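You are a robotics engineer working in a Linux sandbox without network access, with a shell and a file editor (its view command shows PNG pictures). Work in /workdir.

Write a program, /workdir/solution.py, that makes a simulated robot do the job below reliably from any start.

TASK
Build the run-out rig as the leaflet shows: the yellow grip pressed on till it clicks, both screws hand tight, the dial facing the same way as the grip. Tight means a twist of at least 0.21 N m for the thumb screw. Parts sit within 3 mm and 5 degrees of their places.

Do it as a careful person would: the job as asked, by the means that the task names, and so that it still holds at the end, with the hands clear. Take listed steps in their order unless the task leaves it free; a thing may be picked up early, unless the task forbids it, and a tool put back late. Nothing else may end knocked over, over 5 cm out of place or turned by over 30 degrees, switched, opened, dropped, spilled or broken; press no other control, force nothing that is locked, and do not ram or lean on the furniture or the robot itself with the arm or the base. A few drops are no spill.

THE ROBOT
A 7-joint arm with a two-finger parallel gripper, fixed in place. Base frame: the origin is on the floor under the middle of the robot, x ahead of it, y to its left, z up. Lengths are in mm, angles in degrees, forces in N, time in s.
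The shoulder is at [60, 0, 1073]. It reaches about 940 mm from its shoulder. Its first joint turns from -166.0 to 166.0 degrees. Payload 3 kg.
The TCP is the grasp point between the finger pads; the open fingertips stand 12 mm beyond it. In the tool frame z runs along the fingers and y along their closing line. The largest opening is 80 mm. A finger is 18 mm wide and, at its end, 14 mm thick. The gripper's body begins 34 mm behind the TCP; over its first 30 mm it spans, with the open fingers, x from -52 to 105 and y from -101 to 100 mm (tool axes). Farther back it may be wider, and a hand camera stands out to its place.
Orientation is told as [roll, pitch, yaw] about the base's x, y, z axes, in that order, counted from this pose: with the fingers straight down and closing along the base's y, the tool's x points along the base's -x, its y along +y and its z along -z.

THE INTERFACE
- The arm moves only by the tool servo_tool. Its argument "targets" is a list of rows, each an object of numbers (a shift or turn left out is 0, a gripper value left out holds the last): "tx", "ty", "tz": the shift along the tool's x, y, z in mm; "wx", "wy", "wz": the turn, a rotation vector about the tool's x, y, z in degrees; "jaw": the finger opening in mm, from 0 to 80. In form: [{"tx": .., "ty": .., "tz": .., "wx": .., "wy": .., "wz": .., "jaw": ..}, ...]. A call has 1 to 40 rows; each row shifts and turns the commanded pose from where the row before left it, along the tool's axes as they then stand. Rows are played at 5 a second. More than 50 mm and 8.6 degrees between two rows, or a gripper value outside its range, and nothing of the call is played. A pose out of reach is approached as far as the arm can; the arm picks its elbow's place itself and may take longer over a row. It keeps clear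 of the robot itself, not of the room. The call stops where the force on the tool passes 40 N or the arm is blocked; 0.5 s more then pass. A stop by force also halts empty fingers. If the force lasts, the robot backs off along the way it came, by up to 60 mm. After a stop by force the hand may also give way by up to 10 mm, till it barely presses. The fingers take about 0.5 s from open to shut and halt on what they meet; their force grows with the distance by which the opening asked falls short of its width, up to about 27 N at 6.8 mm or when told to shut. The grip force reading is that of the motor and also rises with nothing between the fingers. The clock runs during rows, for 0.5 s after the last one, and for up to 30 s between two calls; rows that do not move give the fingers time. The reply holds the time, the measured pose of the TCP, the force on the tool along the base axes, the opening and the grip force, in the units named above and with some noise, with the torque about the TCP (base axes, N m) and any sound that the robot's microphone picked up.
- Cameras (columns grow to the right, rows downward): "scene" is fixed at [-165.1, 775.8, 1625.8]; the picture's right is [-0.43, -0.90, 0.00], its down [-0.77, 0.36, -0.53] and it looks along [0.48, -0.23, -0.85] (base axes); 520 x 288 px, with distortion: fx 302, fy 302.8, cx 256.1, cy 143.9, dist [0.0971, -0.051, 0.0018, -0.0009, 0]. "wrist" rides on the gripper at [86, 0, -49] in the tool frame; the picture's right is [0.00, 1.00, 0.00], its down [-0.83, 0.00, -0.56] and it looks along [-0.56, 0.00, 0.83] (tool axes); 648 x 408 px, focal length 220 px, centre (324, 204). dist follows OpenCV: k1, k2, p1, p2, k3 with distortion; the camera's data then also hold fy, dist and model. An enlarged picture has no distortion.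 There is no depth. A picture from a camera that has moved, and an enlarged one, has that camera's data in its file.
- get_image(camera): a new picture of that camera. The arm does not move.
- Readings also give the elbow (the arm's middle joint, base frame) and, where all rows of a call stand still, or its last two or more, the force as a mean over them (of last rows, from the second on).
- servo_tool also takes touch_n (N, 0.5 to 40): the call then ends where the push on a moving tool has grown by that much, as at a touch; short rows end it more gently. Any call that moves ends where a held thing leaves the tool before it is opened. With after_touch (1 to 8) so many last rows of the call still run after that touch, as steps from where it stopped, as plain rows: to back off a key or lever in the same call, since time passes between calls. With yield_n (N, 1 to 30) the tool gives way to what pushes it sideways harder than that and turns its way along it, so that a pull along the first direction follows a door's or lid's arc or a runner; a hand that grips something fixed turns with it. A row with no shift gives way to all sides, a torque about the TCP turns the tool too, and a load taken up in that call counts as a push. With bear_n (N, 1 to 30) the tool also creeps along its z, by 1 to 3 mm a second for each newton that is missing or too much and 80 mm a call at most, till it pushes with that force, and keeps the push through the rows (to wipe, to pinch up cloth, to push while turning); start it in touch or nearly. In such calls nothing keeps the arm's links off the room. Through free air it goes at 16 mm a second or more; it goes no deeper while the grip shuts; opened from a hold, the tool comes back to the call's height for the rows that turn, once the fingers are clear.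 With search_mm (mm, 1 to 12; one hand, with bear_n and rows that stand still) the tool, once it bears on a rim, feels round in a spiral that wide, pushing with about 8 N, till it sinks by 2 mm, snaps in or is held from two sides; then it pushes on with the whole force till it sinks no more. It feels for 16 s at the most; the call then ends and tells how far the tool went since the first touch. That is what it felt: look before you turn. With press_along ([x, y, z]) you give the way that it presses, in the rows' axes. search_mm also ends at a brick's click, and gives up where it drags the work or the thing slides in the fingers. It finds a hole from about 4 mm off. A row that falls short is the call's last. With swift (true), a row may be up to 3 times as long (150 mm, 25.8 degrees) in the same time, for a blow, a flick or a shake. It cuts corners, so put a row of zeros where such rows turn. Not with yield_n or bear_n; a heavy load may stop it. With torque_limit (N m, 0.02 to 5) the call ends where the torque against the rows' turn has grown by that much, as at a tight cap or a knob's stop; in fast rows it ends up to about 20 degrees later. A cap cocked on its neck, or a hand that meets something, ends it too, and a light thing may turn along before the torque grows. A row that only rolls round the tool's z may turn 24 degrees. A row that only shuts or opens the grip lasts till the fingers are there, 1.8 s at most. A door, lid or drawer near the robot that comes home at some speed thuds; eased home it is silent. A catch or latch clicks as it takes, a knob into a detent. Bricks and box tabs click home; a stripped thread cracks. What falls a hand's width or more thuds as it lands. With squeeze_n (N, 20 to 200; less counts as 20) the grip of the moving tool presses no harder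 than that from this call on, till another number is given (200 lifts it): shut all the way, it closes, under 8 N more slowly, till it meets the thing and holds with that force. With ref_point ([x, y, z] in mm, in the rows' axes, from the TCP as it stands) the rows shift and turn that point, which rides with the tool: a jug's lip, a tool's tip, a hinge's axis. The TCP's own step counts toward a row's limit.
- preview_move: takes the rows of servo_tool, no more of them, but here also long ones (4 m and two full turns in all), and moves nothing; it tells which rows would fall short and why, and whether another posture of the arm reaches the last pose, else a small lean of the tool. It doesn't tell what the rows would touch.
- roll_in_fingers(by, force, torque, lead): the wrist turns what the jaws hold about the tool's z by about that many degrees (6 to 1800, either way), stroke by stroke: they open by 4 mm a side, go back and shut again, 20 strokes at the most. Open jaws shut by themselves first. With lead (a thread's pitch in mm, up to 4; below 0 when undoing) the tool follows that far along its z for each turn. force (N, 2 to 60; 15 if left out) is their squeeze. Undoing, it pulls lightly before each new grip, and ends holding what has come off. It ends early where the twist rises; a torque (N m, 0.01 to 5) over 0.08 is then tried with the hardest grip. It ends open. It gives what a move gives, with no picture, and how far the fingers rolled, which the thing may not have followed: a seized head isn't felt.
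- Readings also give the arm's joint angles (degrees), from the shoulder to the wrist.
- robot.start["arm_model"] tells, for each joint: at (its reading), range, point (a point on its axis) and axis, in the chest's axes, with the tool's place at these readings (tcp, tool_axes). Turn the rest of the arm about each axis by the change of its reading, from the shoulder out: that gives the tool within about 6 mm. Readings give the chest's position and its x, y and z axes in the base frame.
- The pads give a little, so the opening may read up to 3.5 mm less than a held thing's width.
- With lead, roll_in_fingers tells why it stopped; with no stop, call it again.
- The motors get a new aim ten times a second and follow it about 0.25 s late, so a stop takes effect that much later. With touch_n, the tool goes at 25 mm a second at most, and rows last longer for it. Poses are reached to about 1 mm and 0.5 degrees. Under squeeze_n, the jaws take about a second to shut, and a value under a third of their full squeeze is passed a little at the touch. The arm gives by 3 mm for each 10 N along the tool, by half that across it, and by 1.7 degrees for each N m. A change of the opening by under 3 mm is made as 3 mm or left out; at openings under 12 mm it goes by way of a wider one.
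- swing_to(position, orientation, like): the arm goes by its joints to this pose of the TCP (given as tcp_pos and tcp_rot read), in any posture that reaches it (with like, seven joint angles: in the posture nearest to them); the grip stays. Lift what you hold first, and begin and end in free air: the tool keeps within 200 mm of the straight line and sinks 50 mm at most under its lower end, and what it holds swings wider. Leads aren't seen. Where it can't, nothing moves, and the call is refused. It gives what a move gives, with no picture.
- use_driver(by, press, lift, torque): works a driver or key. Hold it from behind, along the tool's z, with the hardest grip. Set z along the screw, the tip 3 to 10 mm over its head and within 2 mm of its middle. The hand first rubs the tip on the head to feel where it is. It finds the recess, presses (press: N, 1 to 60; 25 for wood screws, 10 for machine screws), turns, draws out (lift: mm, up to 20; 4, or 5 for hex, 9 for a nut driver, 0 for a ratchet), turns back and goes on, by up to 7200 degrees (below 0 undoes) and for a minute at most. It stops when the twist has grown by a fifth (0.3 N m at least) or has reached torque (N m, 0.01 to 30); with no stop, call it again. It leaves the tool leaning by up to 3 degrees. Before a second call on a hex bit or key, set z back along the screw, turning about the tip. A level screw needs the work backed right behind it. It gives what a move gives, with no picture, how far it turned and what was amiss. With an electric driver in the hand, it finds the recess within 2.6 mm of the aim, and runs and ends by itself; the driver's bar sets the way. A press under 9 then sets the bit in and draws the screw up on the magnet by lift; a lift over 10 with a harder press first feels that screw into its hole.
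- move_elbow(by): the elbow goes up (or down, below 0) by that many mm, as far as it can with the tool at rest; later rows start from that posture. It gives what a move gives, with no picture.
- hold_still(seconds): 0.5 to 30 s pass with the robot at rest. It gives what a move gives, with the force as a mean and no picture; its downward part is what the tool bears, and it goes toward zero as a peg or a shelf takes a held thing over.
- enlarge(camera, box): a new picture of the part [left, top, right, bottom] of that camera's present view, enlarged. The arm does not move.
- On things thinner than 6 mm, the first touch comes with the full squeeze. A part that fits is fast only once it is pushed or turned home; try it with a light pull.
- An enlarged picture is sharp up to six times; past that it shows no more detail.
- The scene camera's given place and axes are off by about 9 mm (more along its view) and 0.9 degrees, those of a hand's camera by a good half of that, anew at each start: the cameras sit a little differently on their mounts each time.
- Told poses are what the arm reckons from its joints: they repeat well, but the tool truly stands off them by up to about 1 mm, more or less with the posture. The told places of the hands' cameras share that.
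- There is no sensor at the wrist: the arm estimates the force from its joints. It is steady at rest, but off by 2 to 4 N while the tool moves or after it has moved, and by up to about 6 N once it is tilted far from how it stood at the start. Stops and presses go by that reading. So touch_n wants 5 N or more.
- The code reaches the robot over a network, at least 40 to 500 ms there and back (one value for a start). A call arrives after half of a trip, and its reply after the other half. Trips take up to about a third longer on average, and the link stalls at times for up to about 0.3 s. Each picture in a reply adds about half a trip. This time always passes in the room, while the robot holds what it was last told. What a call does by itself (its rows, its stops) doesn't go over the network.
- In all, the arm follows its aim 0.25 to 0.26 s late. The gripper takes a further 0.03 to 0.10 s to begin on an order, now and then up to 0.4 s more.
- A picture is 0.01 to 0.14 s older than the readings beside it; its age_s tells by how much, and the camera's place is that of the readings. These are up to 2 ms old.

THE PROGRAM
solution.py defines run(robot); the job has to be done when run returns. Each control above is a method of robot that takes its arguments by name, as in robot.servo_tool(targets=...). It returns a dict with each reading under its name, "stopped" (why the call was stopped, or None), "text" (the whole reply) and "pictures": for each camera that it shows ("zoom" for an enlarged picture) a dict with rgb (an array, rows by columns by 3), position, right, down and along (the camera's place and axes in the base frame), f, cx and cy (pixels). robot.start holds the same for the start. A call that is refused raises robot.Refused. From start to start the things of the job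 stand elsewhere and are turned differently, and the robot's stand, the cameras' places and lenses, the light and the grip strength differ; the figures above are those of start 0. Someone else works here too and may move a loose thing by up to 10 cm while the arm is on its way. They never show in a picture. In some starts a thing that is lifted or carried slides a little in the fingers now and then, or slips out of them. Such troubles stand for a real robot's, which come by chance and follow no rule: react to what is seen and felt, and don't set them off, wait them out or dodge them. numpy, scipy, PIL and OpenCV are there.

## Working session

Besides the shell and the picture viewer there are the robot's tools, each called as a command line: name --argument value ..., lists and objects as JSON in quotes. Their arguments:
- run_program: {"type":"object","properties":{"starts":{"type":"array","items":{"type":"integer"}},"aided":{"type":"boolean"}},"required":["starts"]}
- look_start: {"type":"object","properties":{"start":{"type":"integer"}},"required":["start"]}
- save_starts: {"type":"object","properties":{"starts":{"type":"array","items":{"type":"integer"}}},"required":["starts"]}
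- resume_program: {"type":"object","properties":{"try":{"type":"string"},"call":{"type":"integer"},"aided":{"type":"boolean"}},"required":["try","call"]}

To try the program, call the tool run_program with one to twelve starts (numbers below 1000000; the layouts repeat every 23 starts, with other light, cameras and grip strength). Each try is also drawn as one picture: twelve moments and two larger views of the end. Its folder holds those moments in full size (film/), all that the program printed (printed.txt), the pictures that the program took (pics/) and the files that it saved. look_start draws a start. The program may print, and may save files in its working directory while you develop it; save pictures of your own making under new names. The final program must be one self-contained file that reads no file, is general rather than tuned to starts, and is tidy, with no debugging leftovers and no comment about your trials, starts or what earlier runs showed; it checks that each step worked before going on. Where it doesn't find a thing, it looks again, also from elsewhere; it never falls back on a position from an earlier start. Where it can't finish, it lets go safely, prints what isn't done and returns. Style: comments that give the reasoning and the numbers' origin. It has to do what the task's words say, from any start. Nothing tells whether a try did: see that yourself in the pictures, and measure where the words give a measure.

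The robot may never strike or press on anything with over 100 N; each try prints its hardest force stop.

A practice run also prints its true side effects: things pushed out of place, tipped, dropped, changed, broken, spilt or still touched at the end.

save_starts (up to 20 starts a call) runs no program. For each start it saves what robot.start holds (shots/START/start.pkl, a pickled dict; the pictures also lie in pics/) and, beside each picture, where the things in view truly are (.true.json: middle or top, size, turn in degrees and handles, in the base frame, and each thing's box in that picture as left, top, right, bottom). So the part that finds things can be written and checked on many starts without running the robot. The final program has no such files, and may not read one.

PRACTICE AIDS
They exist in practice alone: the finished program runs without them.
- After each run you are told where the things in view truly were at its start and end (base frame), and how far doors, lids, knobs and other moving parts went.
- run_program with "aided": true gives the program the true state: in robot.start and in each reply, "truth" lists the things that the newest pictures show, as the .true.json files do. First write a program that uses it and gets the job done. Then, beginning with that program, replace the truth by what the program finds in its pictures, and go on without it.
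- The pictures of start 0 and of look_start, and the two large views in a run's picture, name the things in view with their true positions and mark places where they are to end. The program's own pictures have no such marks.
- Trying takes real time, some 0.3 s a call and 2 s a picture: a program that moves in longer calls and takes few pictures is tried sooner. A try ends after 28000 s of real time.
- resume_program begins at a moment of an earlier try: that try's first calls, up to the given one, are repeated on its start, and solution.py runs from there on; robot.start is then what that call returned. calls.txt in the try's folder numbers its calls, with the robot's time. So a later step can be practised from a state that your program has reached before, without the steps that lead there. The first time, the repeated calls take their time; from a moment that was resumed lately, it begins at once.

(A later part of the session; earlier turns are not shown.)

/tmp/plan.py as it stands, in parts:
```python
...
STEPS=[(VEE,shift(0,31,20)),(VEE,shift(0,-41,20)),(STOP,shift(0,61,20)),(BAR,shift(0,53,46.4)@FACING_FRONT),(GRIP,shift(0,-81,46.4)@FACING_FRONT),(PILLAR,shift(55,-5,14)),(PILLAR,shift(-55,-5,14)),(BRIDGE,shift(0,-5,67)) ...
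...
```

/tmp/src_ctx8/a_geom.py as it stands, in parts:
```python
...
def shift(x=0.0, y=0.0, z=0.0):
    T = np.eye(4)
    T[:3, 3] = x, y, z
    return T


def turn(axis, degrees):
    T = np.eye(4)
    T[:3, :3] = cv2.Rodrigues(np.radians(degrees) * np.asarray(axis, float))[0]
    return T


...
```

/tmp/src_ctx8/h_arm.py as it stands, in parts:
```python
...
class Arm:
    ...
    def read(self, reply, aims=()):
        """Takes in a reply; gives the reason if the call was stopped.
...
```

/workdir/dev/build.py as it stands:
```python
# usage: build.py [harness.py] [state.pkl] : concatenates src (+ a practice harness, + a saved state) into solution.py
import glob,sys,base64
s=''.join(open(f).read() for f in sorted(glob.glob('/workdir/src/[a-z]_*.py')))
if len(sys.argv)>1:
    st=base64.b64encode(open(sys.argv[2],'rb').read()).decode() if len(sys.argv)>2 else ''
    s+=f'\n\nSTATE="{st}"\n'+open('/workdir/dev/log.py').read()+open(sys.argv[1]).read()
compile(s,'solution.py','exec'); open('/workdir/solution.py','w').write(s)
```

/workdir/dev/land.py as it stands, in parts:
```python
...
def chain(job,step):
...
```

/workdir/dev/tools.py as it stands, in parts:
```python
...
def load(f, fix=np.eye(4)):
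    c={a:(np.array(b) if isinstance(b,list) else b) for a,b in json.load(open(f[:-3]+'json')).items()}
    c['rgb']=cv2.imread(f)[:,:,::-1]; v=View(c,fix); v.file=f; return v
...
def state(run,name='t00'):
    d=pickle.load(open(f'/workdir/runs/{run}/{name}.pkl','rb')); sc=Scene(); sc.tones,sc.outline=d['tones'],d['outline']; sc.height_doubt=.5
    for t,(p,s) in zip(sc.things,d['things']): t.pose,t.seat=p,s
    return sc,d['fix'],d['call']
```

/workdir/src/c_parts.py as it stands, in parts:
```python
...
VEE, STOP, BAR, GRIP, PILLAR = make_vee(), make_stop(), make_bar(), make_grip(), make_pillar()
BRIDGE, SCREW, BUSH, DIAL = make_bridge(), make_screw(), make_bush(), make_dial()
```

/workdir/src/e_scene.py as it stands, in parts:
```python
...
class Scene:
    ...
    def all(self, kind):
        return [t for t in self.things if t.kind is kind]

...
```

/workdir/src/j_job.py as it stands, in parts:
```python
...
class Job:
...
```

```bash
cd /workdir; cat dev/land.py | head -50; cat src/f_reach.py | sed -n 60,135p
```

```text
# Monte Carlo of landings after a drop: can the planner get the part to its seat?
exec(open('/workdir/dev/tools.py').read())
import time
class R: start=pickle.load(open('/workdir/shots/0/start.pkl','rb')); Refused=Exception
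def tilt(T): return round(angle(T[:3,2],-Z))
W={VEE:[.5,.3,.1,.1],STOP:[.3,.5,.15,.05],BAR:[1],GRIP:[.3,.3,.4],PILLAR:[.15,.85,0],BRIDGE:[1,0],SCREW:[1,0],BUSH:[.3,.2,.5],DIAL:[.7,.3]}
def setup(seed):
    rng=np.random.default_rng(seed); run=RUNS[rng.integers(18)]; job=Job(R); sc=job.scene
    job.look.vantage=job.look.confirm=lambda *a:None
    d=pickle.load(open(f'/workdir/dev/scenes/scene_{run}.pkl','rb')); sc.tones,sc.outline,fix=d[-3:]
    for t,(n,p) in zip(sc.things,d): t.pose=p
    B=sc.base.pose; n=rng.integers(12)
    for step in STEPS[:n]:
        th=[t for t in sc.all(step.kind) if t.seat is None][0]; th.pose=B@step.seat; th.seat=step.seat
    step=STEPS[n]; kind=step.kind; th,*rest=[t for t in sc.all(kind) if t.seat is None]
    for t in rest: t.kind=make_copy(kind)
    home=th.middle; th.pose=None; relief=Relief(sc.known())
    for _ in range(50):
        far=np.linalg.norm((B[:3,3]-home)[:2]); spot=home+unit((B[:3,3]-home)*(1,1,0))*min(far,rng.exponential(110))+rng.normal(0,30,3)
        i=rng.choice(len(W[kind]),p=W[kind]); T=shift(*spot[:2],TABLE)@turn(Z,rng.uniform(0,360))@kind.rests[i]; way=carry(turn(Z,rng.uniform(0,360)),X)
        for s in range(0,60):
            P=shift(*way*s)@T; h=relief.under(carry(P,kind.hull))
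            if h.max()<TABLE+1: break
            if np.ptp(h)<1 and h.max()<TABLE+45: P=shift(z=h.max()-TABLE)@P; break
        else: continue
        if sc.inset(P[:3,3])>15: break
    th.pose=P; return job,step,th,run,i,s
import copy
def make_copy(k): return copy.copy(k)
def chain(job,step):
    sc=job.scene; o=''
    for k in range(8):
        try: t2,tr=job.next_carry(step)
        except Setback as e: return False,o+' NONE'
        if tr is None:
            p=job.planner.shove(t2)
            if p is None: return False,o+' NONE'
            t2.pose=p[1]@t2.pose; t2.pose[2,3]-=Relief(sc.known(t2)).room(t2.pose[None],t2.kind.hull,0)[0]; o+=f' shove{np.linalg.norm(p[1][:3,3]):.0f}/{tilt(p[0])}'; continue
        o+=f' {"" if t2.kind is step.kind else t2.kind.name}{tilt(t2.pose@tr.grasp)}>{tilt(tr.goal@tr.grasp)}({tr.cost:.1f})'; mv=tr.goal@inv(t2.pose)
        if t2.kind in HOLDERS:
            for r in sc.riders(t2): r.pose=mv@r.pose
        t2.pose=tr.goal
        if t2.kind is BAR and not tr.final: t2.pose=shift(z=-5)@t2.pose
        if tr.final: return True,o
    return False,o+' LOOP'
if __name__=='__main__':
  seeds=range(int(sys.argv[1]),int(sys.argv[2])) if sys.argv[1]!='l' else map(int,sys.argv[2:])
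  for seed in seeds:
    job,step,th,run,i,s=setup(seed); t0=time.time(); z=th.pose[2,3]; pts=carry(th.pose,th.kind.hull)
    nb=sorted((round(float(np.linalg.norm(carry(t.pose,t.kind.skin(5))[:,None]-pts[None,::5],axis=2).min())),t.kind.name) for t in job.scene.known(th) if t.distance(th.middle)<250)[:2]
        balls += [wrist + s * (elbow - wrist) + side * hand[..., 1] for s in (0.3, 0.6, 1) for side in (-40, 40)]
        return poses, np.stack(balls, 1)

    def inverse(self, poses):
        """The easiest elbow-up posture for each tool pose, and its strain (inf: out of reach).

        With the last joint's angle given, the others follow in closed form; it is tried in steps.
        """
        q7 = np.arange(self.limits[6, 0] + 16, self.limits[6, 1] - 15, 5.0)[:, None]
        x, y, z, tcp = np.moveaxis(poses[:, None, :3], -1, 0)
        c, s = np.cos(np.radians(q7)), np.sin(np.radians(q7))
        axis6 = x * s + y * c
        span = tcp - self.tool * z + self.side * (x * c - y * s) - self.shoulder
        far, way = np.linalg.norm(span, axis=-1, keepdims=True), unit(span)
        a, b = np.hypot(self.upper, self.crank), np.hypot(self.fore, self.crank)
        bend = np.arccos(np.clip((far ** 2 - a * a - b * b) / (2 * a * b), -1, 1))
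        q4 = bend + np.arctan2(self.crank, self.upper) + np.arctan2(self.crank, self.fore)
        dip = np.arcsin(a * np.sin(bend) / far) + np.arctan2(self.crank, self.fore)
        across = axis6 - dot(axis6, way) * way
        sway = -dot(axis6, way) / np.tan(dip) / (np.linalg.norm(across, axis=-1, keepdims=True) + 1e-9)
        lower = unit(np.cross(way, across))
        sag = sway * unit(across) - np.sign(lower[..., 2:]) * np.sqrt(np.clip(1 - sway ** 2, 0, 1)) * lower
        axis5, axis4 = way * np.cos(dip) + sag * np.sin(dip), np.cross(way, sag)
        axis3 = axis5 * np.cos(q4) - np.cross(axis4, axis5) * np.sin(q4)
        lean = np.where(dot(axis3, np.cross(axis4, Z)) < 0, -1, 1)
        ahead = unit(lean * axis3 * (1, 1, 0))

        def turned(first, second, axis):
            return np.arctan2(dot(np.cross(first, second), axis), dot(first, second))

        q = np.degrees(np.concatenate([np.arctan2(ahead[..., 1:2], ahead[..., :1]),
                                       lean * np.arccos(np.clip(axis3[..., 2:], -1, 1)),
                                       turned(np.cross(Z, ahead), axis4, axis3), q4, turned(axis4, axis6, axis5),
                                       turned(axis5, z, axis6), np.radians(q7) + 0 * q4], -1))
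        room = np.minimum(q - self.limits[:, 0], self.limits[:, 1] - q)
        bend = np.degrees(bend[..., 0])
        # Strain grows with a swung-out elbow, a twisted or straight wrist, a joint near its end
        # and an arm near its full stretch.
        strain = (5 * axis4[..., 2] ** 2 + (q[..., 2] / 120) ** 2 + (q[..., 4] / 130) ** 2
                  + 3 * np.clip(1 - q[..., 5] / 22, 0, 1.5) ** 2
                  + 2 * np.square(np.clip(1 - room / 25, 0, 1)).sum(-1) + 3 * np.clip(1 - bend / 40, 0, 1) ** 2)
        strain[(np.abs(sway[..., 0]) > 1) | (room.min(-1) < 6) | (bend < 11) | (np.abs(axis4[..., 2]) > 0.7)] = np.inf
        best = np.arange(len(poses)), strain.argmin(1)
        return q[best], strain[best]

    def arm_room(self, relief, q):
        balls = self.forward(q)[1]
        return (balls[..., 2] - np.maximum(relief.under(balls, 45) + 65, relief.under(balls, 70) + 40)).min(1)

    def cost(self, relief, poses, widths):
        """What it costs to come straight down to each pose with the fingers open round widths.

        Gives the costs (inf: impossible) and the widest gap beside each finger that keeps room.
        """
        costs, gaps = np.full(len(poses), np.inf), np.zeros(len(poses))
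        todo = np.flatnonzero((poses[:, 2, 2] < -0.3) & (np.abs(poses[:, 2, 1]) < 0.3))
        todo = todo[carry_all(poses[todo], np.vstack([HAND.corners, FINGER.corners]))[..., 2].min(1) > TABLE]
        todo = todo[finger_room(relief, poses[todo], widths[todo] + 5, 1) > 0.8]
        todo = todo[relief.room(poses[todo], HAND_SKIN, 6) > 4]
        poses, widths = poses[todo], widths[todo]
        q, strain = self.inverse(poses)
        arm_room = self.arm_room(relief, q) if len(q) else strain
        strain = np.where(arm_room < 10, np.inf, strain + self.inverse(shift(z=70) @ poses)[1])
        tight = 1.0 * (relief.room(poses, HAND_SKIN, 14) < 9) + 1.0 * (arm_room < 40)
        gap, pinch = np.full(len(todo), 2.5), np.full(len(todo), 2.5)
        for side, within, price in ((3.5, 2, 1.2), (5, 3, 0.4), (9, 4, 0)):
            clear = finger_room(relief, poses, widths + 2 * side, within) > 0.8
            gap[clear], pinch[clear] = side, price
        # Upright fingers that close on a level line grip and press most truly.
        posture = 2.5 * (1 + poses[:, 2, 2]) + 8 * np.abs(poses[:, 2, 1])
        costs[todo], gaps[todo] = 0.5 * strain + tight + pinch + posture, gap
        return costs, gaps
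```

```bash
cd /workdir; cat > dev/t121.py <<'E'
__name__='x'
exec(open('/workdir/dev/land.py').read())
job=Job(R); sc,fix,call=state('029_start121','t03'); job.scene=job.look.scene=job.planner.scene=sc; job.base=sc.base
bar,=sc.all(BAR)
for t in sc.all(SCREW): t.pose=None
for a in (0,180):
    bar.pose=shift(391,576,740)@turn(Z,12+a)@BAR.rests[0]
    print(chain(job,STEPS[3]))
E
OMP_NUM_THREADS=1 python3 dev/t121.py; (OMP_NUM_THREADS=1 timeout 400 python3 dev/plan.py 0 2 6 12 > /tmp/p1.txt 2>&1 & OMP_NUM_THREADS=1 timeout 400 python3 dev/plan.py 1 3 7 11 > /tmp/p2.txt 2>&1; wait); cut -c1-600 /tmp/p1.txt /tmp/p2.txt
```

```text
(True, ' 0>0(5.5) 0>0(0.4)')
(True, ' 0>0(3.2)')
0 24 bloc 18>18(1.2)|grip 45>45(5.9) 18>18(0.6)|SETTLE 10|scre 17>8(9.1) 46>36(1.7)|scre 8>8(5.4) 37>45(1.5)|bush 9>9(0.5)|dial 36>54(5.1)|turn 140 [True, True, True]
2 33 bloc 0>0(3.3) 27>27(0.7)|bar 72>18(3.0)|brid 9>9(0.7)|scre 8>8(7.1) 37>45(1.6)|scre 0>1(6.0) 37>45(1.4)|bush 9>9(0.8)|dial 36>54(5.5)|turn 40 [True, True, True]
6 15 stop 9>9(0.1)|bar 72>18(4.5)|grip 18>72(3.5)|scre 9>8(9.7) 37>45(3.0)|scre 37>45(1.3)|dial 27>63(4.7)|turn 140 [True, True, True]
12 24 bloc 1>0(0.0)|bloc test bar63>27(2.7) 27>27(2.6)|scre 8>8(4.5) 1>1(4.3) 37>45(1.3)|scre 37>45(1.4)|dial 36>54(4.0)|turn 100 [True, True, True]
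1 28 bloc 18>18(0.3)|stop 9>9(0.1)|bar 72>18(2.9)|grip 45>45(7.7) 0>0(2.5)|pill 9>9(0.1)|scre 8>8(7.1) 9>8(5.4) 37>45(1.5)|scre 37>45(1.4)|dial 0>0(8.5) 36>54(4.1)|turn 40 [True, True, True]
26 24 bloc 18>18(0.8)|bloc 9>9(0.3)|stop 0>0(2.5)|bar 72>18(3.0)|grip 27>63(5.9)|SETTLE 10|pill 9>9(0.2)|brid 9>9(0.9)|scre 10>72(3.8)|scre 1>1(7.2) 37>45(1.4)|bush 9>9(0.5)|dial 0>0(5.8) 36>54(2.7)|turn 0 [True, True, True]
7 21 bar 72>18(4.4)|grip 27>63(4.4)|SETTLE 10|pill 18>18(0.3)|pill 9>9(0.1)|scre 9>8(8.2) 37>45(1.4)|scre 27>54(2.9)|dial 0>0(9.0) 36>54(4.0)|turn -160 [True, True, True]
11 19 bloc 9>9(0.1)|stop 9>9(0.1)|bar 72>18(3.6)|grip 45>45(4.3)|pill 1>0(0.0)|scre 8>8(8.2) 37>45(1.4)|scre 37>45(1.3)|dial 45>45(5.9)|turn -0 [True, True, True]
```

```bash
cd /workdir; python3 dev/build.py dev/h8.py
```

```text
(no output)
```

run_program --starts '[117,121,125,129]' --aided true

```text
start 117: the program ran to its end; ended at 1669 s after 801 calls; force stops 0; side effects: none; picture: runs/031_start117/film.png
truly, at the start (base frame, mm): rig base middle [406.0, 513.0, 754.0], turned 131.0 degrees; vee block middle [102.0, 579.0, 756.0], turned 35.0 degrees; vee block middle [51.0, 545.0, 756.0], turned 4.0 degrees; end stop middle [144.0, 516.0, 759.0], turned 171.0 degrees; test bar middle [173.0, 684.0, 818.0], turned -35.0 degrees; bridge pillar middle [4.0, 519.0, 769.0], turned -152.0 degrees; bridge pillar middle [254.0, 452.0, 769.0], turned -102.0 degrees; gauge bridge middle [189.0, 370.0, 746.0], turned -56.0 degrees; brass bush middle [196.0, 803.0, 751.0], turned 73.0 degrees; dial gauge middle [424.0, 194.0, 750.0], turned 98.0 degrees; turning grip middle [336.0, 391.0, 749.0], turned -52.0 degrees; thumb screw middle [373.0, 664.0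, 749.0], turned -96.0 degrees; thumb screw middle [466.0, 330.0, 749.0], turned -132.0 degrees; pillar block middle [234.0, 641.0, 755.0], turned -35.0 degrees
truly, at the end (base frame, mm): rig base middle [406.0, 513.0, 754.0], turned 131.0 degrees; vee block middle [383.0, 492.0, 776.0], turned -49.0 degrees; vee block middle [437.0, 540.0, 776.0], turned 131.0 degrees; end stop middle [360.0, 473.0, 779.0], turned 131.0 degrees; test bar middle [422.0, 527.0, 786.0], turned -49.0 degrees; bridge pillar middle [374.0, 558.0, 783.0], turned 77.0 degrees; bridge pillar middle [446.0, 475.0, 783.0], turned 131.0 degrees; gauge bridge middle [410.0, 516.0, 812.0], turned 131.0 degrees; brass bush middle [410.0, 517.0, 818.0], turned -99.0 degrees; dial gauge middle [410.0, 517.0, 846.0], turned 131.0 degrees; turning grip middle [474.0, 573.0, 786.0], turned -49.0 degrees; thumb screw middle [374.0, 558.0, 798.0], turned -147.0 degrees; thumb screw middle [446.0, 475.0, 798.0], turned 134.0 degrees; leaflet middle [580.0, 707.0, 873.0], turned -47.0 degrees; dial block middle [567.0, 334.0, 761.0], turned -45.0 degrees; pillar block middle [234.0, 640.0, 755.0], turned -35.0 degrees
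Setback in fitting the end stop: the end stop was dropped.
Setback in fitting the test bar: the test bar was dropped.
Setback in fitting the grip: the grip was dropped.
Setback in fitting the first pillar: the pillar was dropped.
Setback in fitting the bridge: the bridge was dropped.
Setback in fitting the first screw: the thumb screw was dropped.
Setback in fitting the bush: the bush was dropped.
Setback in fitting the dial: the dial was dropped.
The rig is built.

start 121: the program ran to its end; ended at 1753 s after 630 calls; force stops 0; side effects: none; picture: runs/031_start121/film.png
truly, at the start (base frame, mm): rig base middle [395.0, 460.0, 754.0], turned -135.0 degrees; vee block middle [218.0, 534.0, 756.0], turned 147.0 degrees; vee block middle [42.0, 541.0, 756.0], turned -16.0 degrees; end stop middle [246.0, 399.0, 759.0], turned -61.0 degrees; test bar middle [275.0, 740.0, 818.0], turned -55.0 degrees; bridge pillar middle [511.0, 518.0, 769.0], turned -117.0 degrees; bridge pillar middle [564.0, 477.0, 769.0], turned 124.0 degrees; gauge bridge middle [534.0, 103.0, 746.0], turned 95.0 degrees; brass bush middle [159.0, 596.0, 751.0], turned -133.0 degrees; dial gauge middle [674.0, 231.0, 750.0], turned -48.0 degrees; turning grip middle [414.0, 278.0, 749.0], turned 120.0 degrees; thumb screw middle [528.0, 336.0, 749.0], turned 180.0 degrees; thumb screw middle [354.0, 189.0, 749.0], turned 138.0 degrees; dial block middle [531.0, 280.0, 761.0], turned -39.0 degrees
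truly, at the end (base frame, mm): rig base middle [395.0, 459.0, 754.0], turned -135.0 degrees; vee block middle [417.0, 437.0, 776.0], turned -135.0 degrees; vee block middle [366.0, 489.0, 776.0], turned 45.0 degrees; end stop middle [438.0, 416.0, 779.0], turned -135.0 degrees; test bar middle [370.0, 485.0, 786.0], turned 45.0 degrees; bridge pillar middle [511.0, 518.0, 769.0], turned -117.0 degrees; bridge pillar middle [564.0, 477.0, 769.0], turned 124.0 degrees; gauge bridge middle [534.0, 103.0, 746.0], turned 95.0 degrees; brass bush middle [157.0, 632.0, 751.0], turned -60.0 degrees; dial gauge middle [674.0, 231.0, 750.0], turned -48.0 degrees; turning grip middle [368.0, 460.0, 775.0], turned -152.0 degrees; thumb screw middle [528.0, 336.0, 749.0], turned 180.0 degrees; thumb screw middle [354.0, 189.0, 749.0], turned 138.0 degrees; leaflet middle [566.0, 680.0, 873.0], turned -43.0 degrees; dial block middle [531.0, 280.0, 761.0], turned -39.0 degrees; pillar block middle [319.0, 679.0, 755.0], turned -55.0 degrees
Setback in fitting the rear vee block: the vee block was dropped.
Setback in fitting the front vee block: the vee block was dropped.
Setback in fitting the end stop: the end stop was dropped.
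Setback in fitting the grip: the grip was dropped.
Setback in fitting the grip: no grasp reaches the grip.
Setback in fitting the grip: no grasp reaches the grip.
Setback in fitting the grip: no grasp reaches the grip.
Setback in fitting the grip: no grasp reaches the grip.
Setback in fitting the grip: no grasp reaches the grip.
Setback in fitting the grip: no grasp reaches the grip.
Setback in fitting the grip: no grasp reaches the grip.
Not done: fitting the grip, checking the end stop, laying the bar at its stop, fitting the first pillar, fitting the second pillar, fitting the bridge, fitting the first screw, fitting the second screw, fitting the bush, fitting the dial, turning the dial to the front, making sure that the bar is still at its stop.

start 125: the program ran to its end; ended at 1662 s after 785 calls; force stops 0; side effects: none; picture: runs/031_start125/film.png
truly, at the start (base frame, mm): rig base middle [527.0, 533.0, 754.0], turned -142.0 degrees; vee block middle [348.0, 552.0, 756.0], turned -12.0 degrees; vee block middle [185.0, 730.0, 756.0], turned 141.0 degrees; end stop middle [140.0, 700.0, 759.0], turned 83.0 degrees; test bar middle [316.0, 721.0, 818.0], turned -46.0 degrees; bridge pillar middle [435.0, 740.0, 769.0], turned -146.0 degrees; bridge pillar middle [257.0, 825.0, 769.0], turned -110.0 degrees; gauge bridge middle [360.0, 385.0, 746.0], turned 132.0 degrees; brass bush middle [443.0, 397.0, 751.0], turned 112.0 degrees; dial gauge middle [725.0, 399.0, 750.0], turned -117.0 degrees; turning grip middle [317.0, 625.0, 749.0], turned -48.0 degrees; thumb screw middle [552.0, 299.0, 749.0], turned -113.0 degrees; thumb screw middle [639.0, 152.0, 749.0], turned -159.0 degrees; dial block middle [708.0, 334.0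, 761.0], turned -45.0 degrees
truly, at the end (base frame, mm): rig base middle [527.0, 533.0, 754.0], turned -142.0 degrees; vee block middle [546.0, 508.0, 776.0], turned 39.0 degrees; vee block middle [502.0, 565.0, 776.0], turned 38.0 degrees; end stop middle [565.0, 484.0, 779.0], turned -142.0 degrees; test bar middle [514.0, 550.0, 786.0], turned 38.0 degrees; bridge pillar middle [481.0, 503.0, 783.0], turned -37.0 degrees; bridge pillar middle [281.0, 862.0, 749.0], turned -155.0 degrees; gauge bridge middle [360.0, 385.0, 746.0], turned 132.0 degrees; brass bush middle [443.0, 397.0, 751.0], turned 112.0 degrees; dial gauge middle [725.0, 399.0, 750.0], turned -117.0 degrees; turning grip middle [471.0, 604.0, 786.0], turned 38.0 degrees; thumb screw middle [552.0, 299.0, 749.0], turned -113.0 degrees; pillar block middle [352.0, 699.0, 755.0], turned -71.0 degrees; leaflet middle [657.0, 727.0, 873.0], turned -45.0 degrees
Setback in fitting the rear vee block: the vee block was dropped.
Setback in fitting the front vee block: the vee block was dropped.
Setback in fitting the end stop: the end stop was dropped.
Setback in fitting the test bar: the test bar was dropped.
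Setback in fitting the grip: the grip was dropped.
Setback in fitting the first pillar: the pillar was dropped.
Setback in fitting the second pillar: the pillar was dropped.
Setback in fitting the second pillar: no grasp reaches the pillar.
Setback in fitting the second pillar: no grasp reaches the pillar.
Setback in fitting the second pillar: no grasp reaches the pillar.
Setback in fitting the second pillar: no grasp reaches the pillar.
Setback in fitting the second pillar: no grasp reaches the pillar.
Setback in fitting the second pillar: no grasp reaches the pillar.
Setback in fitting the second pillar: no grasp reaches the pillar.
Not done: fitting the second pillar, fitting the bridge, fitting the first screw, fitting the second screw, fitting the bush, fitting the dial, turning the dial to the front, making sure that the bar is still at its stop.

start 129: the program ran to its end; ended at 1378 s after 613 calls; force stops 0; side effects: none; picture: runs/031_start129/film.png
truly, at the start (base frame, mm): rig base middle [573.0, 415.0, 754.0], turned 44.0 degrees; vee block middle [186.0, 446.0, 756.0], turned -148.0 degrees; vee block middle [445.0, 486.0, 756.0], turned 113.0 degrees; end stop middle [105.0, 520.0, 759.0], turned 105.0 degrees; test bar middle [380.0, 656.0, 818.0], turned -42.0 degrees; bridge pillar middle [478.0, 267.0, 769.0], turned 40.0 degrees; bridge pillar middle [249.0, 649.0, 769.0], turned -33.0 degrees; gauge bridge middle [519.0, 239.0, 746.0], turned -163.0 degrees; brass bush middle [170.0, 614.0, 751.0], turned -165.0 degrees; dial gauge middle [772.0, 339.0, 750.0], turned 86.0 degrees; turning grip middle [82.0, 610.0, 749.0], turned 56.0 degrees; thumb screw middle [837.0, 181.0, 749.0], turned 70.0 degrees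; thumb screw middle [669.0, 178.0, 749.0], turned -56.0 degrees; pillar block middle [435.0, 605.0, 755.0], turned -42.0 degrees
truly, at the end (base frame, mm): rig base middle [573.0, 415.0, 754.0], turned 44.0 degrees; vee block middle [601.0, 385.0, 776.0], turned 44.0 degrees; vee block middle [551.0, 437.0, 776.0], turned 44.0 degrees; end stop middle [531.0, 459.0, 779.0], turned 43.0 degrees; test bar middle [590.0, 397.0, 786.0], turned -136.0 degrees; bridge pillar middle [478.0, 267.0, 769.0], turned 40.0 degrees; bridge pillar middle [249.0, 649.0, 769.0], turned -33.0 degrees; gauge bridge middle [519.0, 239.0, 746.0], turned -163.0 degrees; brass bush middle [170.0, 614.0, 751.0], turned -165.0 degrees; dial gauge middle [772.0, 339.0, 750.0], turned 86.0 degrees; turning grip middle [82.0, 610.0, 749.0], turned 56.0 degrees; thumb screw middle [837.0, 181.0, 749.0], turned 70.0 degrees; thumb screw middle [669.0, 178.0, 749.0], turned -56.0 degrees; pillar block middle [436.0, 605.0, 755.0], turned -42.0 degrees
Setback in fitting the rear vee block: the rear vee block is not in its seat.
Setback in fitting the front vee block: the vee block was dropped.
Setback in fitting the end stop: the end stop was dropped.
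Setback in fitting the test bar: the test bar was dropped.
Setback in fitting the grip: no grasp reaches the grip.
Setback in fitting the grip: no grasp reaches the grip.
Setback in fitting the grip: no grasp reaches the grip.
Setback in fitting the grip: no grasp reaches the grip.
Setback in fitting the grip: no grasp reaches the grip.
Setback in fitting the grip: no grasp reaches the grip.
Setback in fitting the grip: no grasp reaches the grip.
Setback in fitting the grip: no grasp reaches the grip.
Not done: fitting the grip, checking the end stop, laying the bar at its stop, fitting the first pillar, fitting the second pillar, fitting the bridge, fitting the first screw, fitting the second screw, fitting the bush, fitting the dial, turning the dial to the front, making sure that the bar is still at its stop.
```

```bash
cd /workdir; for s in 121 125 129; do echo == $s; grep -v '      \.' runs/031_start$s/log.txt | grep -nE 'place|hunt|SETBACK|=====|FORCED|NO PLAN|shove|next_carry|confirm|CRASH' | cut -c1-190 | awk '/no grasp/{n++} n<2' | tail -22; done
```

```text
== 121
117:[276] FORCED DROP grip 13 19 [358.4 468.  844.1]
118:[279] SETBACK the grip was dropped
123:[305]   place grip ([369.0, 460.0, 775.0], [0.5, -0.9, 0.0], '0.93 0.51')
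124:[305]   place pillar ([566.0, 476.0, 770.0], [-0.0, -0.0, 1.0], '1.29 0.67')
125:[305]   place thumb screw ([632.0, 504.0, 815.0], [-0.0, -0.0, -1.0], '0.91 0.23')
126:[312]   hunt grip last [353.  481.1 836.6] (array([369.2, 458.8, 775.1]), array([-1.,  0.,  0.]), np.False_, '0.95 0.53') cpu 28 [([368.0, 460.0, 775.0], 88)]
127:[312] ===== fitting the grip
128:[312]   next_carry grip NO PLAN cpu 0.6
129:[314]   confirm grip merit 0.91 pf 0.56 n 187 [-0.2  0.  -0. ] [-0.5  0.9  0. ]
130:[316]   confirm grip merit 0.96 pf 0.58 n 80 [-0.1 -0.   0. ] [-0.5  0.9  0. ]
131:[316]   next_carry grip NO PLAN cpu 0.6
132:[316] SETBACK no grasp reaches the grip
137:[363]   place bush ([158.0, 632.0, 752.0], [-0.0, -0.0, 1.0], '1.27 0.70')
138:[363]   place pillar ([512.0, 519.0, 770.0], [-0.0, -0.0, 1.0], '1.31 0.71')
139:[363]   place pillar ([565.0, 477.0, 770.0], [-0.0, -0.0, 1.0], '1.26 0.64')
140:[363]   place thumb screw ([532.0, 340.0, 749.0], [0.8, -0.6, 0.1], '0.96 0.40')
141:[363] ===== fitting the grip
142:[363]   next_carry grip NO PLAN cpu 0.6
143:[365]   confirm grip merit 0.98 pf 0.51 n 141 [ 0.2 -0.4  0.1] [-0.4  0.9 -0. ]
144:[367]   confirm grip merit 0.92 pf 0.58 n 198 [ 0.4 -0.1  0.5] [-0.4  0.9 -0. ]
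145:[369]   confirm grip merit 1.06 pf 0.64 n 138 [0.2 0.4 0.2] [-0.5  0.9 -0. ]
146:[369]   next_carry grip NO PLAN cpu 0.6
== 125
161:[446]   place pillar ([507.0, 520.0, 770.0], [0.9, -0.5, 0.0], '0.87 0.39')
162:[453]   hunt pillar last [480.3 519.3 849.3] (array([505.8, 517.6, 786.3]), array([-0.7,  0.4,  0.7]), np.True_, '1.21 0.68') cpu 29 [([506.0, 517.0, 786.0], 48), ([257.0, 825.0, 769.0],
163:[453] ===== fitting the first pillar
164:[453]   next_carry first pillar pillar cost 3.0 final True w 18 rel 36.0 tilts 32 45 goal [479.8 503.6 754.7] cpu 0.7
165:[456]   confirm pillar merit 1.24 pf 0.78 n 232 [ 1.1 -0.8  1.9] [ 0.6 -0.5  0.7]
175:[479] ===== fitting the second pillar
176:[479]   next_carry second pillar pillar cost 0.7 final True w 18 rel 36.0 tilts 27 27 goal [566.5 571.3 754.7] cpu 1.0
177:[482]   confirm pillar merit 1.34 pf 0.77 n 224 [-0.  -0.4  0. ] [-0. -0.  1.]
180:[489] FORCED DROP pillar 4 17 [330.1 785.8 837.1]
181:[492] SETBACK the pillar was dropped
182:[512]   place pillar ([280.0, 863.0, 749.0], [-0.4, 0.9, 0.0], '1.29 0.66')
183:[519]   hunt pillar last [353.6 771.  827.4] (array([279.7, 864.4, 749. ]), array([-1., -0., -0.]), np.False_, '1.34 0.74') cpu 2 [([481.0, 503.0, 783.0], 0), ([281.0, 862.0, 749.0], 90)
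184:[519] ===== fitting the second pillar
185:[519]   next_carry second pillar NO PLAN cpu 3.1
186:[521]   confirm pillar merit 1.27 pf 0.68 n 157 [ 1.1 -1.   0. ] [-0.4  0.9 -0. ]
187:[521]   next_carry second pillar NO PLAN cpu 3.2
188:[521] SETBACK no grasp reaches the pillar
189:[562]   place bush ([442.0, 397.0, 752.0], [-0.0, -0.0, 1.0], '1.27 0.73')
190:[562] ===== fitting the second pillar
191:[562]   next_carry second pillar NO PLAN cpu 2.9
192:[564]   confirm pillar merit 1.27 pf 0.69 n 171 [0.6 1.2 0. ] [-0.4  0.9  0. ]
193:[564]   next_carry second pillar NO PLAN cpu 3.0
== 129
106:[274]   hunt test bar last [459.4 586.4 870.7] (array([556.8, 606.8, 746. ]), array([-1.,  0.,  0.]), np.False_, '1.06 0.47') cpu 20 [([557.0, 606.0, 746.0], 90)]
107:[274] ===== fitting the test bar
108:[274]   next_carry test bar NO PLAN cpu 1.5
109:[276]   confirm test bar merit 1.14 pf 0.58 n 266 [ 0.7 -0.8 -0. ] [ 0.8 -0.7 -0. ]
110:[278]   confirm test bar merit 1.33 pf 0.79 n 248 [ 0.7 -1.2 -0. ] [ 0.8 -0.7 -0. ]
111:[278]   next_carry test bar test bar cost 7.2 final False w 12 rel 30.0 tilts 0 0 goal [369.3 492.7 751. ] cpu 1.2
112:[281]   confirm test bar merit 1.06 pf 0.52 n 170 [-0.4  1.4  0. ] [ 0.8 -0.7  0. ]
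113:[283]   confirm test bar merit 1.32 pf 0.83 n 263 [0.5 0.6 0. ] [ 0.8 -0.7  0. ]
117:[298]   next_carry test bar test bar cost 0.5 final True w 12 rel 30.0 tilts 0 0 goal [538.7 451.1 786.6] cpu 0.4
118:[301]   confirm test bar merit 1.14 pf 0.57 n 249 [ 1.3 -1.   0. ] [-0.5 -0.8 -0. ]
119:[303]   confirm test bar merit 1.35 pf 0.82 n 244 [ 1.6 -1.3  0. ] [-0.5 -0.9 -0. ]
128:[325] ===== fitting the grip
129:[325]   next_carry grip NO PLAN cpu 8.4
130:[327]   confirm grip merit 1.17 pf 0.62 n 154 [-0.3 -0.1 -0. ] [-0. -0.  1.]
131:[327]   next_carry grip NO PLAN cpu 7.9
132:[327] SETBACK no grasp reaches the grip
133:[346]   place grip ([82.0, 610.0, 749.0], [0.0, -0.0, 1.0], '1.37 0.81')
134:[346]   place bush ([170.0, 614.0, 752.0], [0.0, -0.0, 1.0], '1.24 0.68')
135:[346] ===== fitting the grip
136:[346]   next_carry grip NO PLAN cpu 7.7
137:[348]   confirm grip merit 1.18 pf 0.61 n 151 [0.3 0.5 0. ] [-0.  0.  1.]
138:[348]   next_carry grip NO PLAN cpu 7.4
```

```bash
cd /workdir
cat dev/plan.py; python3 - <<'E'
import pickle,numpy as np,glob
for s in range(0,18):
    try: d=pickle.load(open(f'/workdir/shots/{s}/start.pkl','rb'))
    except Exception as e: continue
    print(s,d['chest position'],np.round(d['chest axes'][0],3),d['tcp_pos'])
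E
grep -v '      \.' runs/031_start129/log.txt | sed -n 1,45p | cut -c1-170; grep -E 'next_carry grip|place leaflet|place base' runs/026_start14/log.txt runs/025_start37/log.txt| cut -c1-200
```

```text
exec(open('/workdir/dev/tools.py').read())
import time
class R: start=pickle.load(open('/workdir/shots/0/start.pkl','rb')); Refused=Exception
def tilt(T): return round(angle(T[:3,2],-Z))
for run in [RUNS[int(a)] for a in sys.argv[1:]]:
    job=Job(R); sc=job.scene
    try: job.arm.linkage=job.planner.linkage=Linkage(pickle.load(open(f'/workdir/shots/{int(run[9:])%23}/start.pkl','rb')))
    except Exception as e: print(e)
    d=pickle.load(open(f'/workdir/dev/scenes/scene_{run}.pkl','rb')); sc.tones,sc.outline,fix=d[-3:]
    for t,(n,p) in zip(sc.things,d): t.pose=p
    B=sc.base.pose; out=[]; t0=time.time()
    for step in STEPS:
        o=step.name.split()[-1][:4]
        for k in range(6):
            try: th,tr=job.next_carry(step)
            except Setback as e:
                o+=' NONE'; th=[t for t in sc.all(step.kind) if t.seat is None][0]; th.pose=B@step.seat; break
            o+=f' {"" if th.kind is step.kind else th.kind.name}{tilt(th.pose@tr.grasp)}>{tilt(tr.goal@tr.grasp)}({tr.cost:.1f})'; mv=tr.goal@inv(th.pose)
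            for r in sc.riders(th): r.pose=mv@r.pose
            if th.kind in HOLDERS: o+=f'{to_six(inv(th.pose)@tr.goal)}'
            th.pose=tr.goal
            if tr.final: break
        th.seat=inv(B)@th.pose; job.fitted[step]=th
        if ' 0>0(0' not in o and ' 0>0(1' not in o: out.append(o)
        if step.kind is GRIP:
            g=job.planner.twist(th,[T @ shift(z=9) @ turn(Y, a) @ TOOL_DOWN for T in GRIP.twins(UP) for a in range(0, 360, 10)],30,(0,0))
            if g is None or tilt(th.pose@g): out.append(f'SETTLE {g is not None and tilt(th.pose@g)}')
        if step is STEPS[9]:
            for s in STEPS[8:10]:
                if job.planner.twist(job.fitted[s],[shift(z=85) @ turn(Z, a) @ TOOL_DOWN for a in range(0, 360, 20)],28,(-110,110)) is None: out.append('NO TIGHTEN')
        if step.kind is DIAL:
            sw=-heading(th.seat[:3,0]); gs=[shift(0, -4, 78) @ turn(Z, a) @ TOOL_DOWN for a in (90, -90)]
            out.append(f'turn {sw:.0f} '+str([job.planner.twist(th,gs,56,(0,sw*k)) is not None for k in (1,.5,0)]))
    print(run[9:],round(time.time()-t0),'|'.join(out),flush=True)
0 [0.1, -0.0, 1073.1] [1. 0. 0.] [-0.8, 468.1, 997.2]
1 [0.0, -0.1, 1073.1] [1. 0. 0.] [393.4, 132.5, 1077.6]
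2 [0.0, 0.1, 1072.8] [1. 0. 0.] [282.3, 464.2, 1053.3]
3 [0.0, 0.1, 1073.1] [1. 0. 0.] [477.6, 39.1, 1016.0]
4 [0.1, 0.0, 1073.0] [1. 0. 0.] [-75.6, 460.4, 1002.8]
5 [0.1, 0.1, 1072.9] [1. 0. 0.] [439.1, 206.9, 1014.3]
6 [-0.1, -0.2, 1072.9] [1. 0. 0.] [142.6, 509.1, 1076.9]
7 [-0.0, -0.1, 1073.0] [1. 0. 0.] [326.2, 381.8, 1073.3]
8 [0.1, -0.2, 1072.9] [1. 0. 0.] [142.7, 523.1, 1087.8]
9 [0.1, -0.1, 1073.0] [1. 0. 0.] [497.3, 176.1, 1029.1]
10 [-0.1, -0.1, 1072.9] [1. 0. 0.] [524.7, 129.4, 997.2]
11 [-0.0, 0.1, 1073.1] [1. 0. 0.] [465.6, 213.9, 1088.5]
12 [-0.1, 0.0, 1073.0] [1. 0. 0.] [15.7, 508.5, 992.4]
13 [0.1, 0.0, 1072.9] [ 1. -0.  0.] [386.4, 293.3, 1084.5]
14 [0.1, -0.1, 1073.0] [1. 0. 0.] [388.6, 283.9, 993.9]
15 [-0.2, 0.1, 1073.1] [1. 0. 0.] [99.6, 493.7, 1091.1]
16 [-0.1, -0.1, 1073.0] [ 1. -0.  0.] [542.4, 20.1, 1069.8]
17 [0.1, 0.1, 1072.9] [1. 0. 0.] [523.3, -40.5, 1045.2]
[0] ===== finding the parts
[17]   place leaflet ([780.0, 576.0, 876.0], [0.0, 0.0, 1.0], '1.38 0.89')
[17]   place base ([573.0, 416.0, 755.0], [-0.0, 0.0, 1.0], '1.43 0.80')
[17]   place white block ([435.0, 606.0, 754.0], [-0.0, 0.0, 1.0], '1.42 0.88')
[17]   place black block ([718.0, 284.0, 760.0], [-0.0, -0.0, 1.0], '1.45 0.88')
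[27]   calibrate [ 0.7 -0.3 -0.1  0.  -0.2 -0.1] cpu 7.4
[27]   place leaflet ([780.0, 579.0, 871.0], [0.0, -0.0, 1.0], '1.32 0.83')
[27]   place white block ([435.0, 605.0, 756.0], [-0.0, -0.0, 1.0], '1.46 0.92')
[27]   place black block ([718.0, 283.0, 761.0], [-0.0, -0.0, 1.0], '1.51 0.94')
[27]   place bridge ([519.0, 239.0, 746.0], [-0.0, -0.0, 1.0], '1.46 0.93')
[27]   place dial ([772.0, 339.0, 750.0], [-1.0, 0.1, -0.0], '1.22 0.62')
[27]   place end stop ([104.0, 519.0, 759.0], [0.0, -0.0, 1.0], '1.36 0.78')
[27]   place grip ([81.0, 610.0, 749.0], [0.0, -0.0, 1.0], '1.38 0.81')
[27]   place bush ([170.0, 614.0, 752.0], [0.0, -0.0, 1.0], '1.24 0.68')
[27]   place pillar ([249.0, 649.0, 770.0], [0.0, -0.0, 1.0], '1.32 0.72')
[27]   place pillar ([478.0, 266.0, 770.0], [0.0, -0.0, 1.0], '1.28 0.69')
[27]   place test bar ([380.0, 655.0, 819.0], [-0.0, -0.0, 1.0], '1.11 0.58')
[27]   place vee block ([186.0, 446.0, 757.0], [-0.0, -0.0, 1.0], '1.33 0.68')
[27]   place vee block ([445.0, 486.0, 757.0], [-0.0, -0.0, 1.0], '1.33 0.75')
[27]   place thumb screw ([838.0, 181.0, 749.0], [0.8, -0.5, 0.1], '1.28 0.58')
[27]   place thumb screw ([669.0, 178.0, 749.0], [-0.9, -0.3, 0.1], '1.28 0.69')
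[27] SAVED t00 real 184 cpu 70
[27] ===== fitting the rear vee block
[27]   next_carry rear vee block vee block cost 0.0 final True w 40 rel 58.0 tilts 0 0 goal [551.8 437.4 760.1] cpu 0.5
[30]   confirm vee block merit 1.31 pf 0.84 n 209 [-0.3  0.7 -0. ] [-0. -0.  1.]
[34]   home_in miss [ 0.1 -0.3 -0.4] q [  16.   46.   36.  108.  -42.   40. -125.] cpu 0.0
[36]   grip w 39.8 of 40 gap 9.0 [ 0.3  0.4  0.2  0.1  0.2 -0.2] cpu 0.0
[37] FORCED DROP vee block 10 12 [541.4 443.3 818.4]
[40] SETBACK the vee block was dropped
[43]   measure  vee block pf 0.16 n 184 col 0.36 [-0.7  0.  -0.3 -0.1 -1.3  0.6]
[45]   measure  base pf 0.62 n 544 col 0.84 [ 0.4 -0.1 -0.2 -0.1  0.   0.1]
[46]   measure  vee block pf 0.15 n 213 col 0.60 [ 0.1  0.3  8.3 -0.  -1.4 -0.1]
[48]   measure  base pf 0.74 n 585 col 0.83 [-0.2  0.3  0.4 -0.1  0.   0. ]
[49]   measure  vee block pf 0.07 n 218 col 0.38 [ 0.6 -0.1  8.7  0.2 -0.7  0.1]
[49] SETBACK the rear vee block is not in its seat
[68]   place grip ([82.0, 610.0, 749.0], [0.0, -0.0, 1.0], '1.38 0.82')
[68]   place vee block NOT FOUND
[75]   hunt vee block last [551.8 437.4 817.6] (array([544.1, 443.2, 777.8]), array([-0. ,  0.9,  0.5]), np.True_, '1.27 0.77') cpu 52 [([186.0, 446.0, 756.0], 0), ([544.
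[75] ===== fitting the rear vee block
[75]   next_carry rear vee block vee block cost 1.1 final True w 40 rel 58.0 tilts 16 45 goal [551.8 437.4 760.1] cpu 0.7
[78]   confirm vee block merit 1.27 pf 0.83 n 166 [0.  0.1 0.1] [ 0.6 -0.6  0.5]
[82]   home_in miss [-0.  -0.4  0.3] q [  36.   42.    4.  100.   18.   43. -112.] cpu 0.0
[84]   grip w 39.8 of 40 gap 9.0 [ 0.1 -0.3 -0.  -0.2  0.2  0.1] cpu 0.0
[87]   measure held vee block pf 0.83 n 171 col 0.89 [-0.  -0.2 -0.2 -0.2 -0.6 -0.1]
[88]   measure  base pf 0.67 n 406 col 0.77 [ 0.6  0.8  0.5  0.  -0.1 -0.2]
runs/026_start14/log.txt:[18]   place leaflet ([791.0, 581.0, 869.0], [-0.0, 0.0, 1.0], '1.38 0.93')
runs/026_start14/log.txt:[18]   place base ([582.0, 418.0, 752.0], [-0.0, 0.0, 1.0], '1.17 0.57')
runs/026_start14/log.txt:[28]   place leaflet ([782.0, 576.0, 873.0], [0.0, 0.0, 1.0], '1.22 0.76')
runs/026_start14/log.txt:[219]   next_carry grip black block cost 0.0 final False w 56 rel 74.0 tilts 0 0 goal [697.3 249.2 739.1] cpu 7.0
runs/026_start14/log.txt:[232]   next_carry grip black block cost 0.0 final False w 56 rel 74.0 tilts 0 0 goal [697.3 249.2 739.1] cpu 5.9
runs/026_start14/log.txt:[245]   next_carry grip black block cost 0.0 final False w 56 rel 74.0 tilts 0 0 goal [697.3 249.2 739.1] cpu 5.9
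runs/026_start14/log.txt:[258]   next_carry grip black block cost 0.0 final False w 56 rel 74.0 tilts 0 0 goal [697.3 249.2 739.1] cpu 6.0
runs/026_start14/log.txt:[271]   next_carry grip black block cost 0.0 final False w 56 rel 74.0 tilts 0 0 goal [697.3 249.2 739.1] cpu 5.7
runs/026_start14/log.txt:[284]   next_carry grip black block cost 0.0 final False w 56 rel 74.0 tilts 0 0 goal [697.3 249.2 739.1] cpu 6.0
runs/026_start14/log.txt:[297]   next_carry grip black block cost 0.0 final False w 56 rel 74.0 tilts 0 0 goal [697.3 249.2 739.1] cpu 7.1
runs/026_start14/log.txt:[310]   next_carry grip black block cost 0.0 final False w 56 rel 74.0 tilts 0 0 goal [697.3 249.2 739.1] cpu 7.0
runs/026_start14/log.txt:[342]   next_carry grip black block cost 0.0 final False w 56 rel 74.0 tilts 0 0 goal [697.3 249.2 739.1] cpu 6.1
runs/026_start14/log.txt:[355]   next_carry grip black block cost 0.0 final False w 56 rel 74.0 tilts 0 0 goal [697.3 249.2 739.1] cpu 6.0
runs/026_start14/log.txt:[368]   next_carry grip black block cost 0.0 final False w 56 rel 74.0 tilts 0 0 goal [697.3 249.2 739.1] cpu 5.8
runs/026_start14/log.txt:[381]   next_carry grip black block cost 0.0 final False w 56 rel 74.0 tilts 0 0 goal [697.3 249.2 739.1] cpu 6.4
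runs/026_start14/log.txt:[394]   next_carry grip black block cost 0.0 final False w 56 rel 74.0 tilts 0 0 goal [697.3 249.2 739.1] cpu 6.2
runs/026_start14/log.txt:[407]   next_carry grip grip cost 6.9 final False w 30 rel 48.0 tilts 45 45 goal [726.5 245.  796.2] cpu 4.5
runs/026_start14/log.txt:[427]   next_carry grip grip cost 1.6 final True w 30 rel 48.0 tilts 0 0 goal [628.5 355.7 786.5] cpu 0.4
runs/026_start14/log.txt:[491]   next_carry grip black block cost 0.0 final False w 56 rel 74.0 tilts 0 0 goal [697.3 249.2 739.1] cpu 1.9
runs/026_start14/log.txt:[504]   next_carry grip black block cost 0.0 final False w 56 rel 74.0 tilts 0 0 goal [697.3 249.2 739.1] cpu 2.2
runs/026_start14/log.txt:[517]   next_carry grip black block cost 0.0 final False w 56 rel 74.0 tilts 0 0 goal [697.3 249.2 739.1] cpu 2.2
runs/026_start14/log.txt:[530]   next_carry grip black block cost 0.0 final False w 56 rel 74.0 tilts 0 0 goal [697.3 249.2 739.1] cpu 2.2
runs/026_start14/log.txt:[543]   next_carry grip black block cost 0.0 final False w 56 rel 74.0 tilts 0 0 goal [697.3 249.2 739.1] cpu 2.1
runs/026_start14/log.txt:[556]   next_carry grip black block cost 0.0 final False w 56 rel 74.0 tilts 0 0 goal [697.3 249.2 739.1] cpu 2.3
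runs/026_start14/log.txt:[569]   next_carry grip black block cost 0.0 final False w 56 rel 74.0 tilts 0 0 goal [697.3 249.2 739.1] cpu 2.3
runs/026_start14/log.txt:[582]   next_carry grip black block cost 0.0 final False w 56 rel 74.0 tilts 0 0 goal [697.3 249.2 739.1] cpu 2.3
runs/026_start14/log.txt:[645]   next_carry grip black block cost 0.0 final False w 56 rel 74.0 tilts 0 0 goal [697.3 249.2 739.1] cpu 2.4
runs/026_start14/log.txt:[658]   next_carry grip black block cost 0.0 final False w 56 rel 74.0 tilts 0 0 goal [697.3 249.2 739.1] cpu 2.7
runs/026_start14/log.txt:[671]   next_carry grip black block cost 0.0 final False w 56 rel 74.0 tilts 0 0 goal [697.3 249.2 739.1] cpu 2.4
runs/026_start14/log.txt:[684]   next_carry grip black block cost 0.0 final False w 56 rel 74.0 tilts 0 0 goal [697.3 249.2 739.1] cpu 2.1
runs/026_start14/log.txt:[697]   next_carry grip black block cost 0.0 final False w 56 rel 74.0 tilts 0 0 goal [697.3 249.2 739.1] cpu 2.6
runs/026_start14/log.txt:[710]   next_carry grip black block cost 0.0 final False w 56 rel 74.0 tilts 0 0 goal [697.3 249.2 739.1] cpu 2.8
runs/026_start14/log.txt:[723]   next_carry grip black block cost 0.0 final False w 56 rel 74.0 tilts 0 0 goal [697.3 249.2 739.1] cpu 2.7
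runs/026_start14/log.txt:[736]   next_carry grip black block cost 0.0 final False w 56 rel 74.0 tilts 0 0 goal [697.3 249.2 739.1] cpu 2.6
runs/026_start14/log.txt:[798]   next_carry grip black block cost 0.0 final False w 56 rel 74.0 tilts 0 0 goal [697.3 249.2 739.1] cpu 2.0
runs/026_start14/log.txt:[811]   next_carry grip black block cost 0.0 final False w 56 rel 74.0 tilts 0 0 goal [697.3 249.2 739.1] cpu 1.9
runs/026_start14/log.txt:[824]   next_carry grip black block cost 0.0 final False w 56 rel 74.0 tilts 0 0 goal [697.3 249.2 739.1] cpu 1.9
runs/026_start14/log.txt:[837]   next_carry grip black block cost 0.0 final False w 56 rel 74.0 tilts 0 0 goal [697.3 249.2 739.1] cpu 2.0
runs/026_start14/log.txt:[850]   next_carry grip black block cost 0.0 final False w 56 rel 74.0 tilts 0 0 goal [697.3 249.2 739.1] cpu 1.8
runs/026_start14/log.txt:[863]   next_carry grip black block cost 0.0 final False w 56 rel 74.0 tilts 0 0 goal [697.3 249.2 739.1] cpu 1.8
runs/026_start14/log.txt:[876]   next_carry grip black block cost 0.0 final False w 56 rel 74.0 tilts 0 0 goal [697.3 249.2 739.1] cpu 1.8
runs/026_start14/log.txt:[889]   next_carry grip black block cost 0.0 final False w 56 rel 74.0 tilts 0 0 goal [697.3 249.2 739.1] cpu 2.0
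runs/025_start37/log.txt:[17]   place leaflet ([961.0, -79.0, 872.0], [-0.0, 0.0, 1.0], '1.15 0.75')
runs/025_start37/log.txt:[17]   place base ([574.0, 418.0, 752.0], [0.0, -0.0, 1.0], '1.17 0.53')
runs/025_start37/log.txt:[27]   place leaflet ([780.0, 578.0, 872.0], [0.0, -0.0, 1.0], '1.33 0.84')
```

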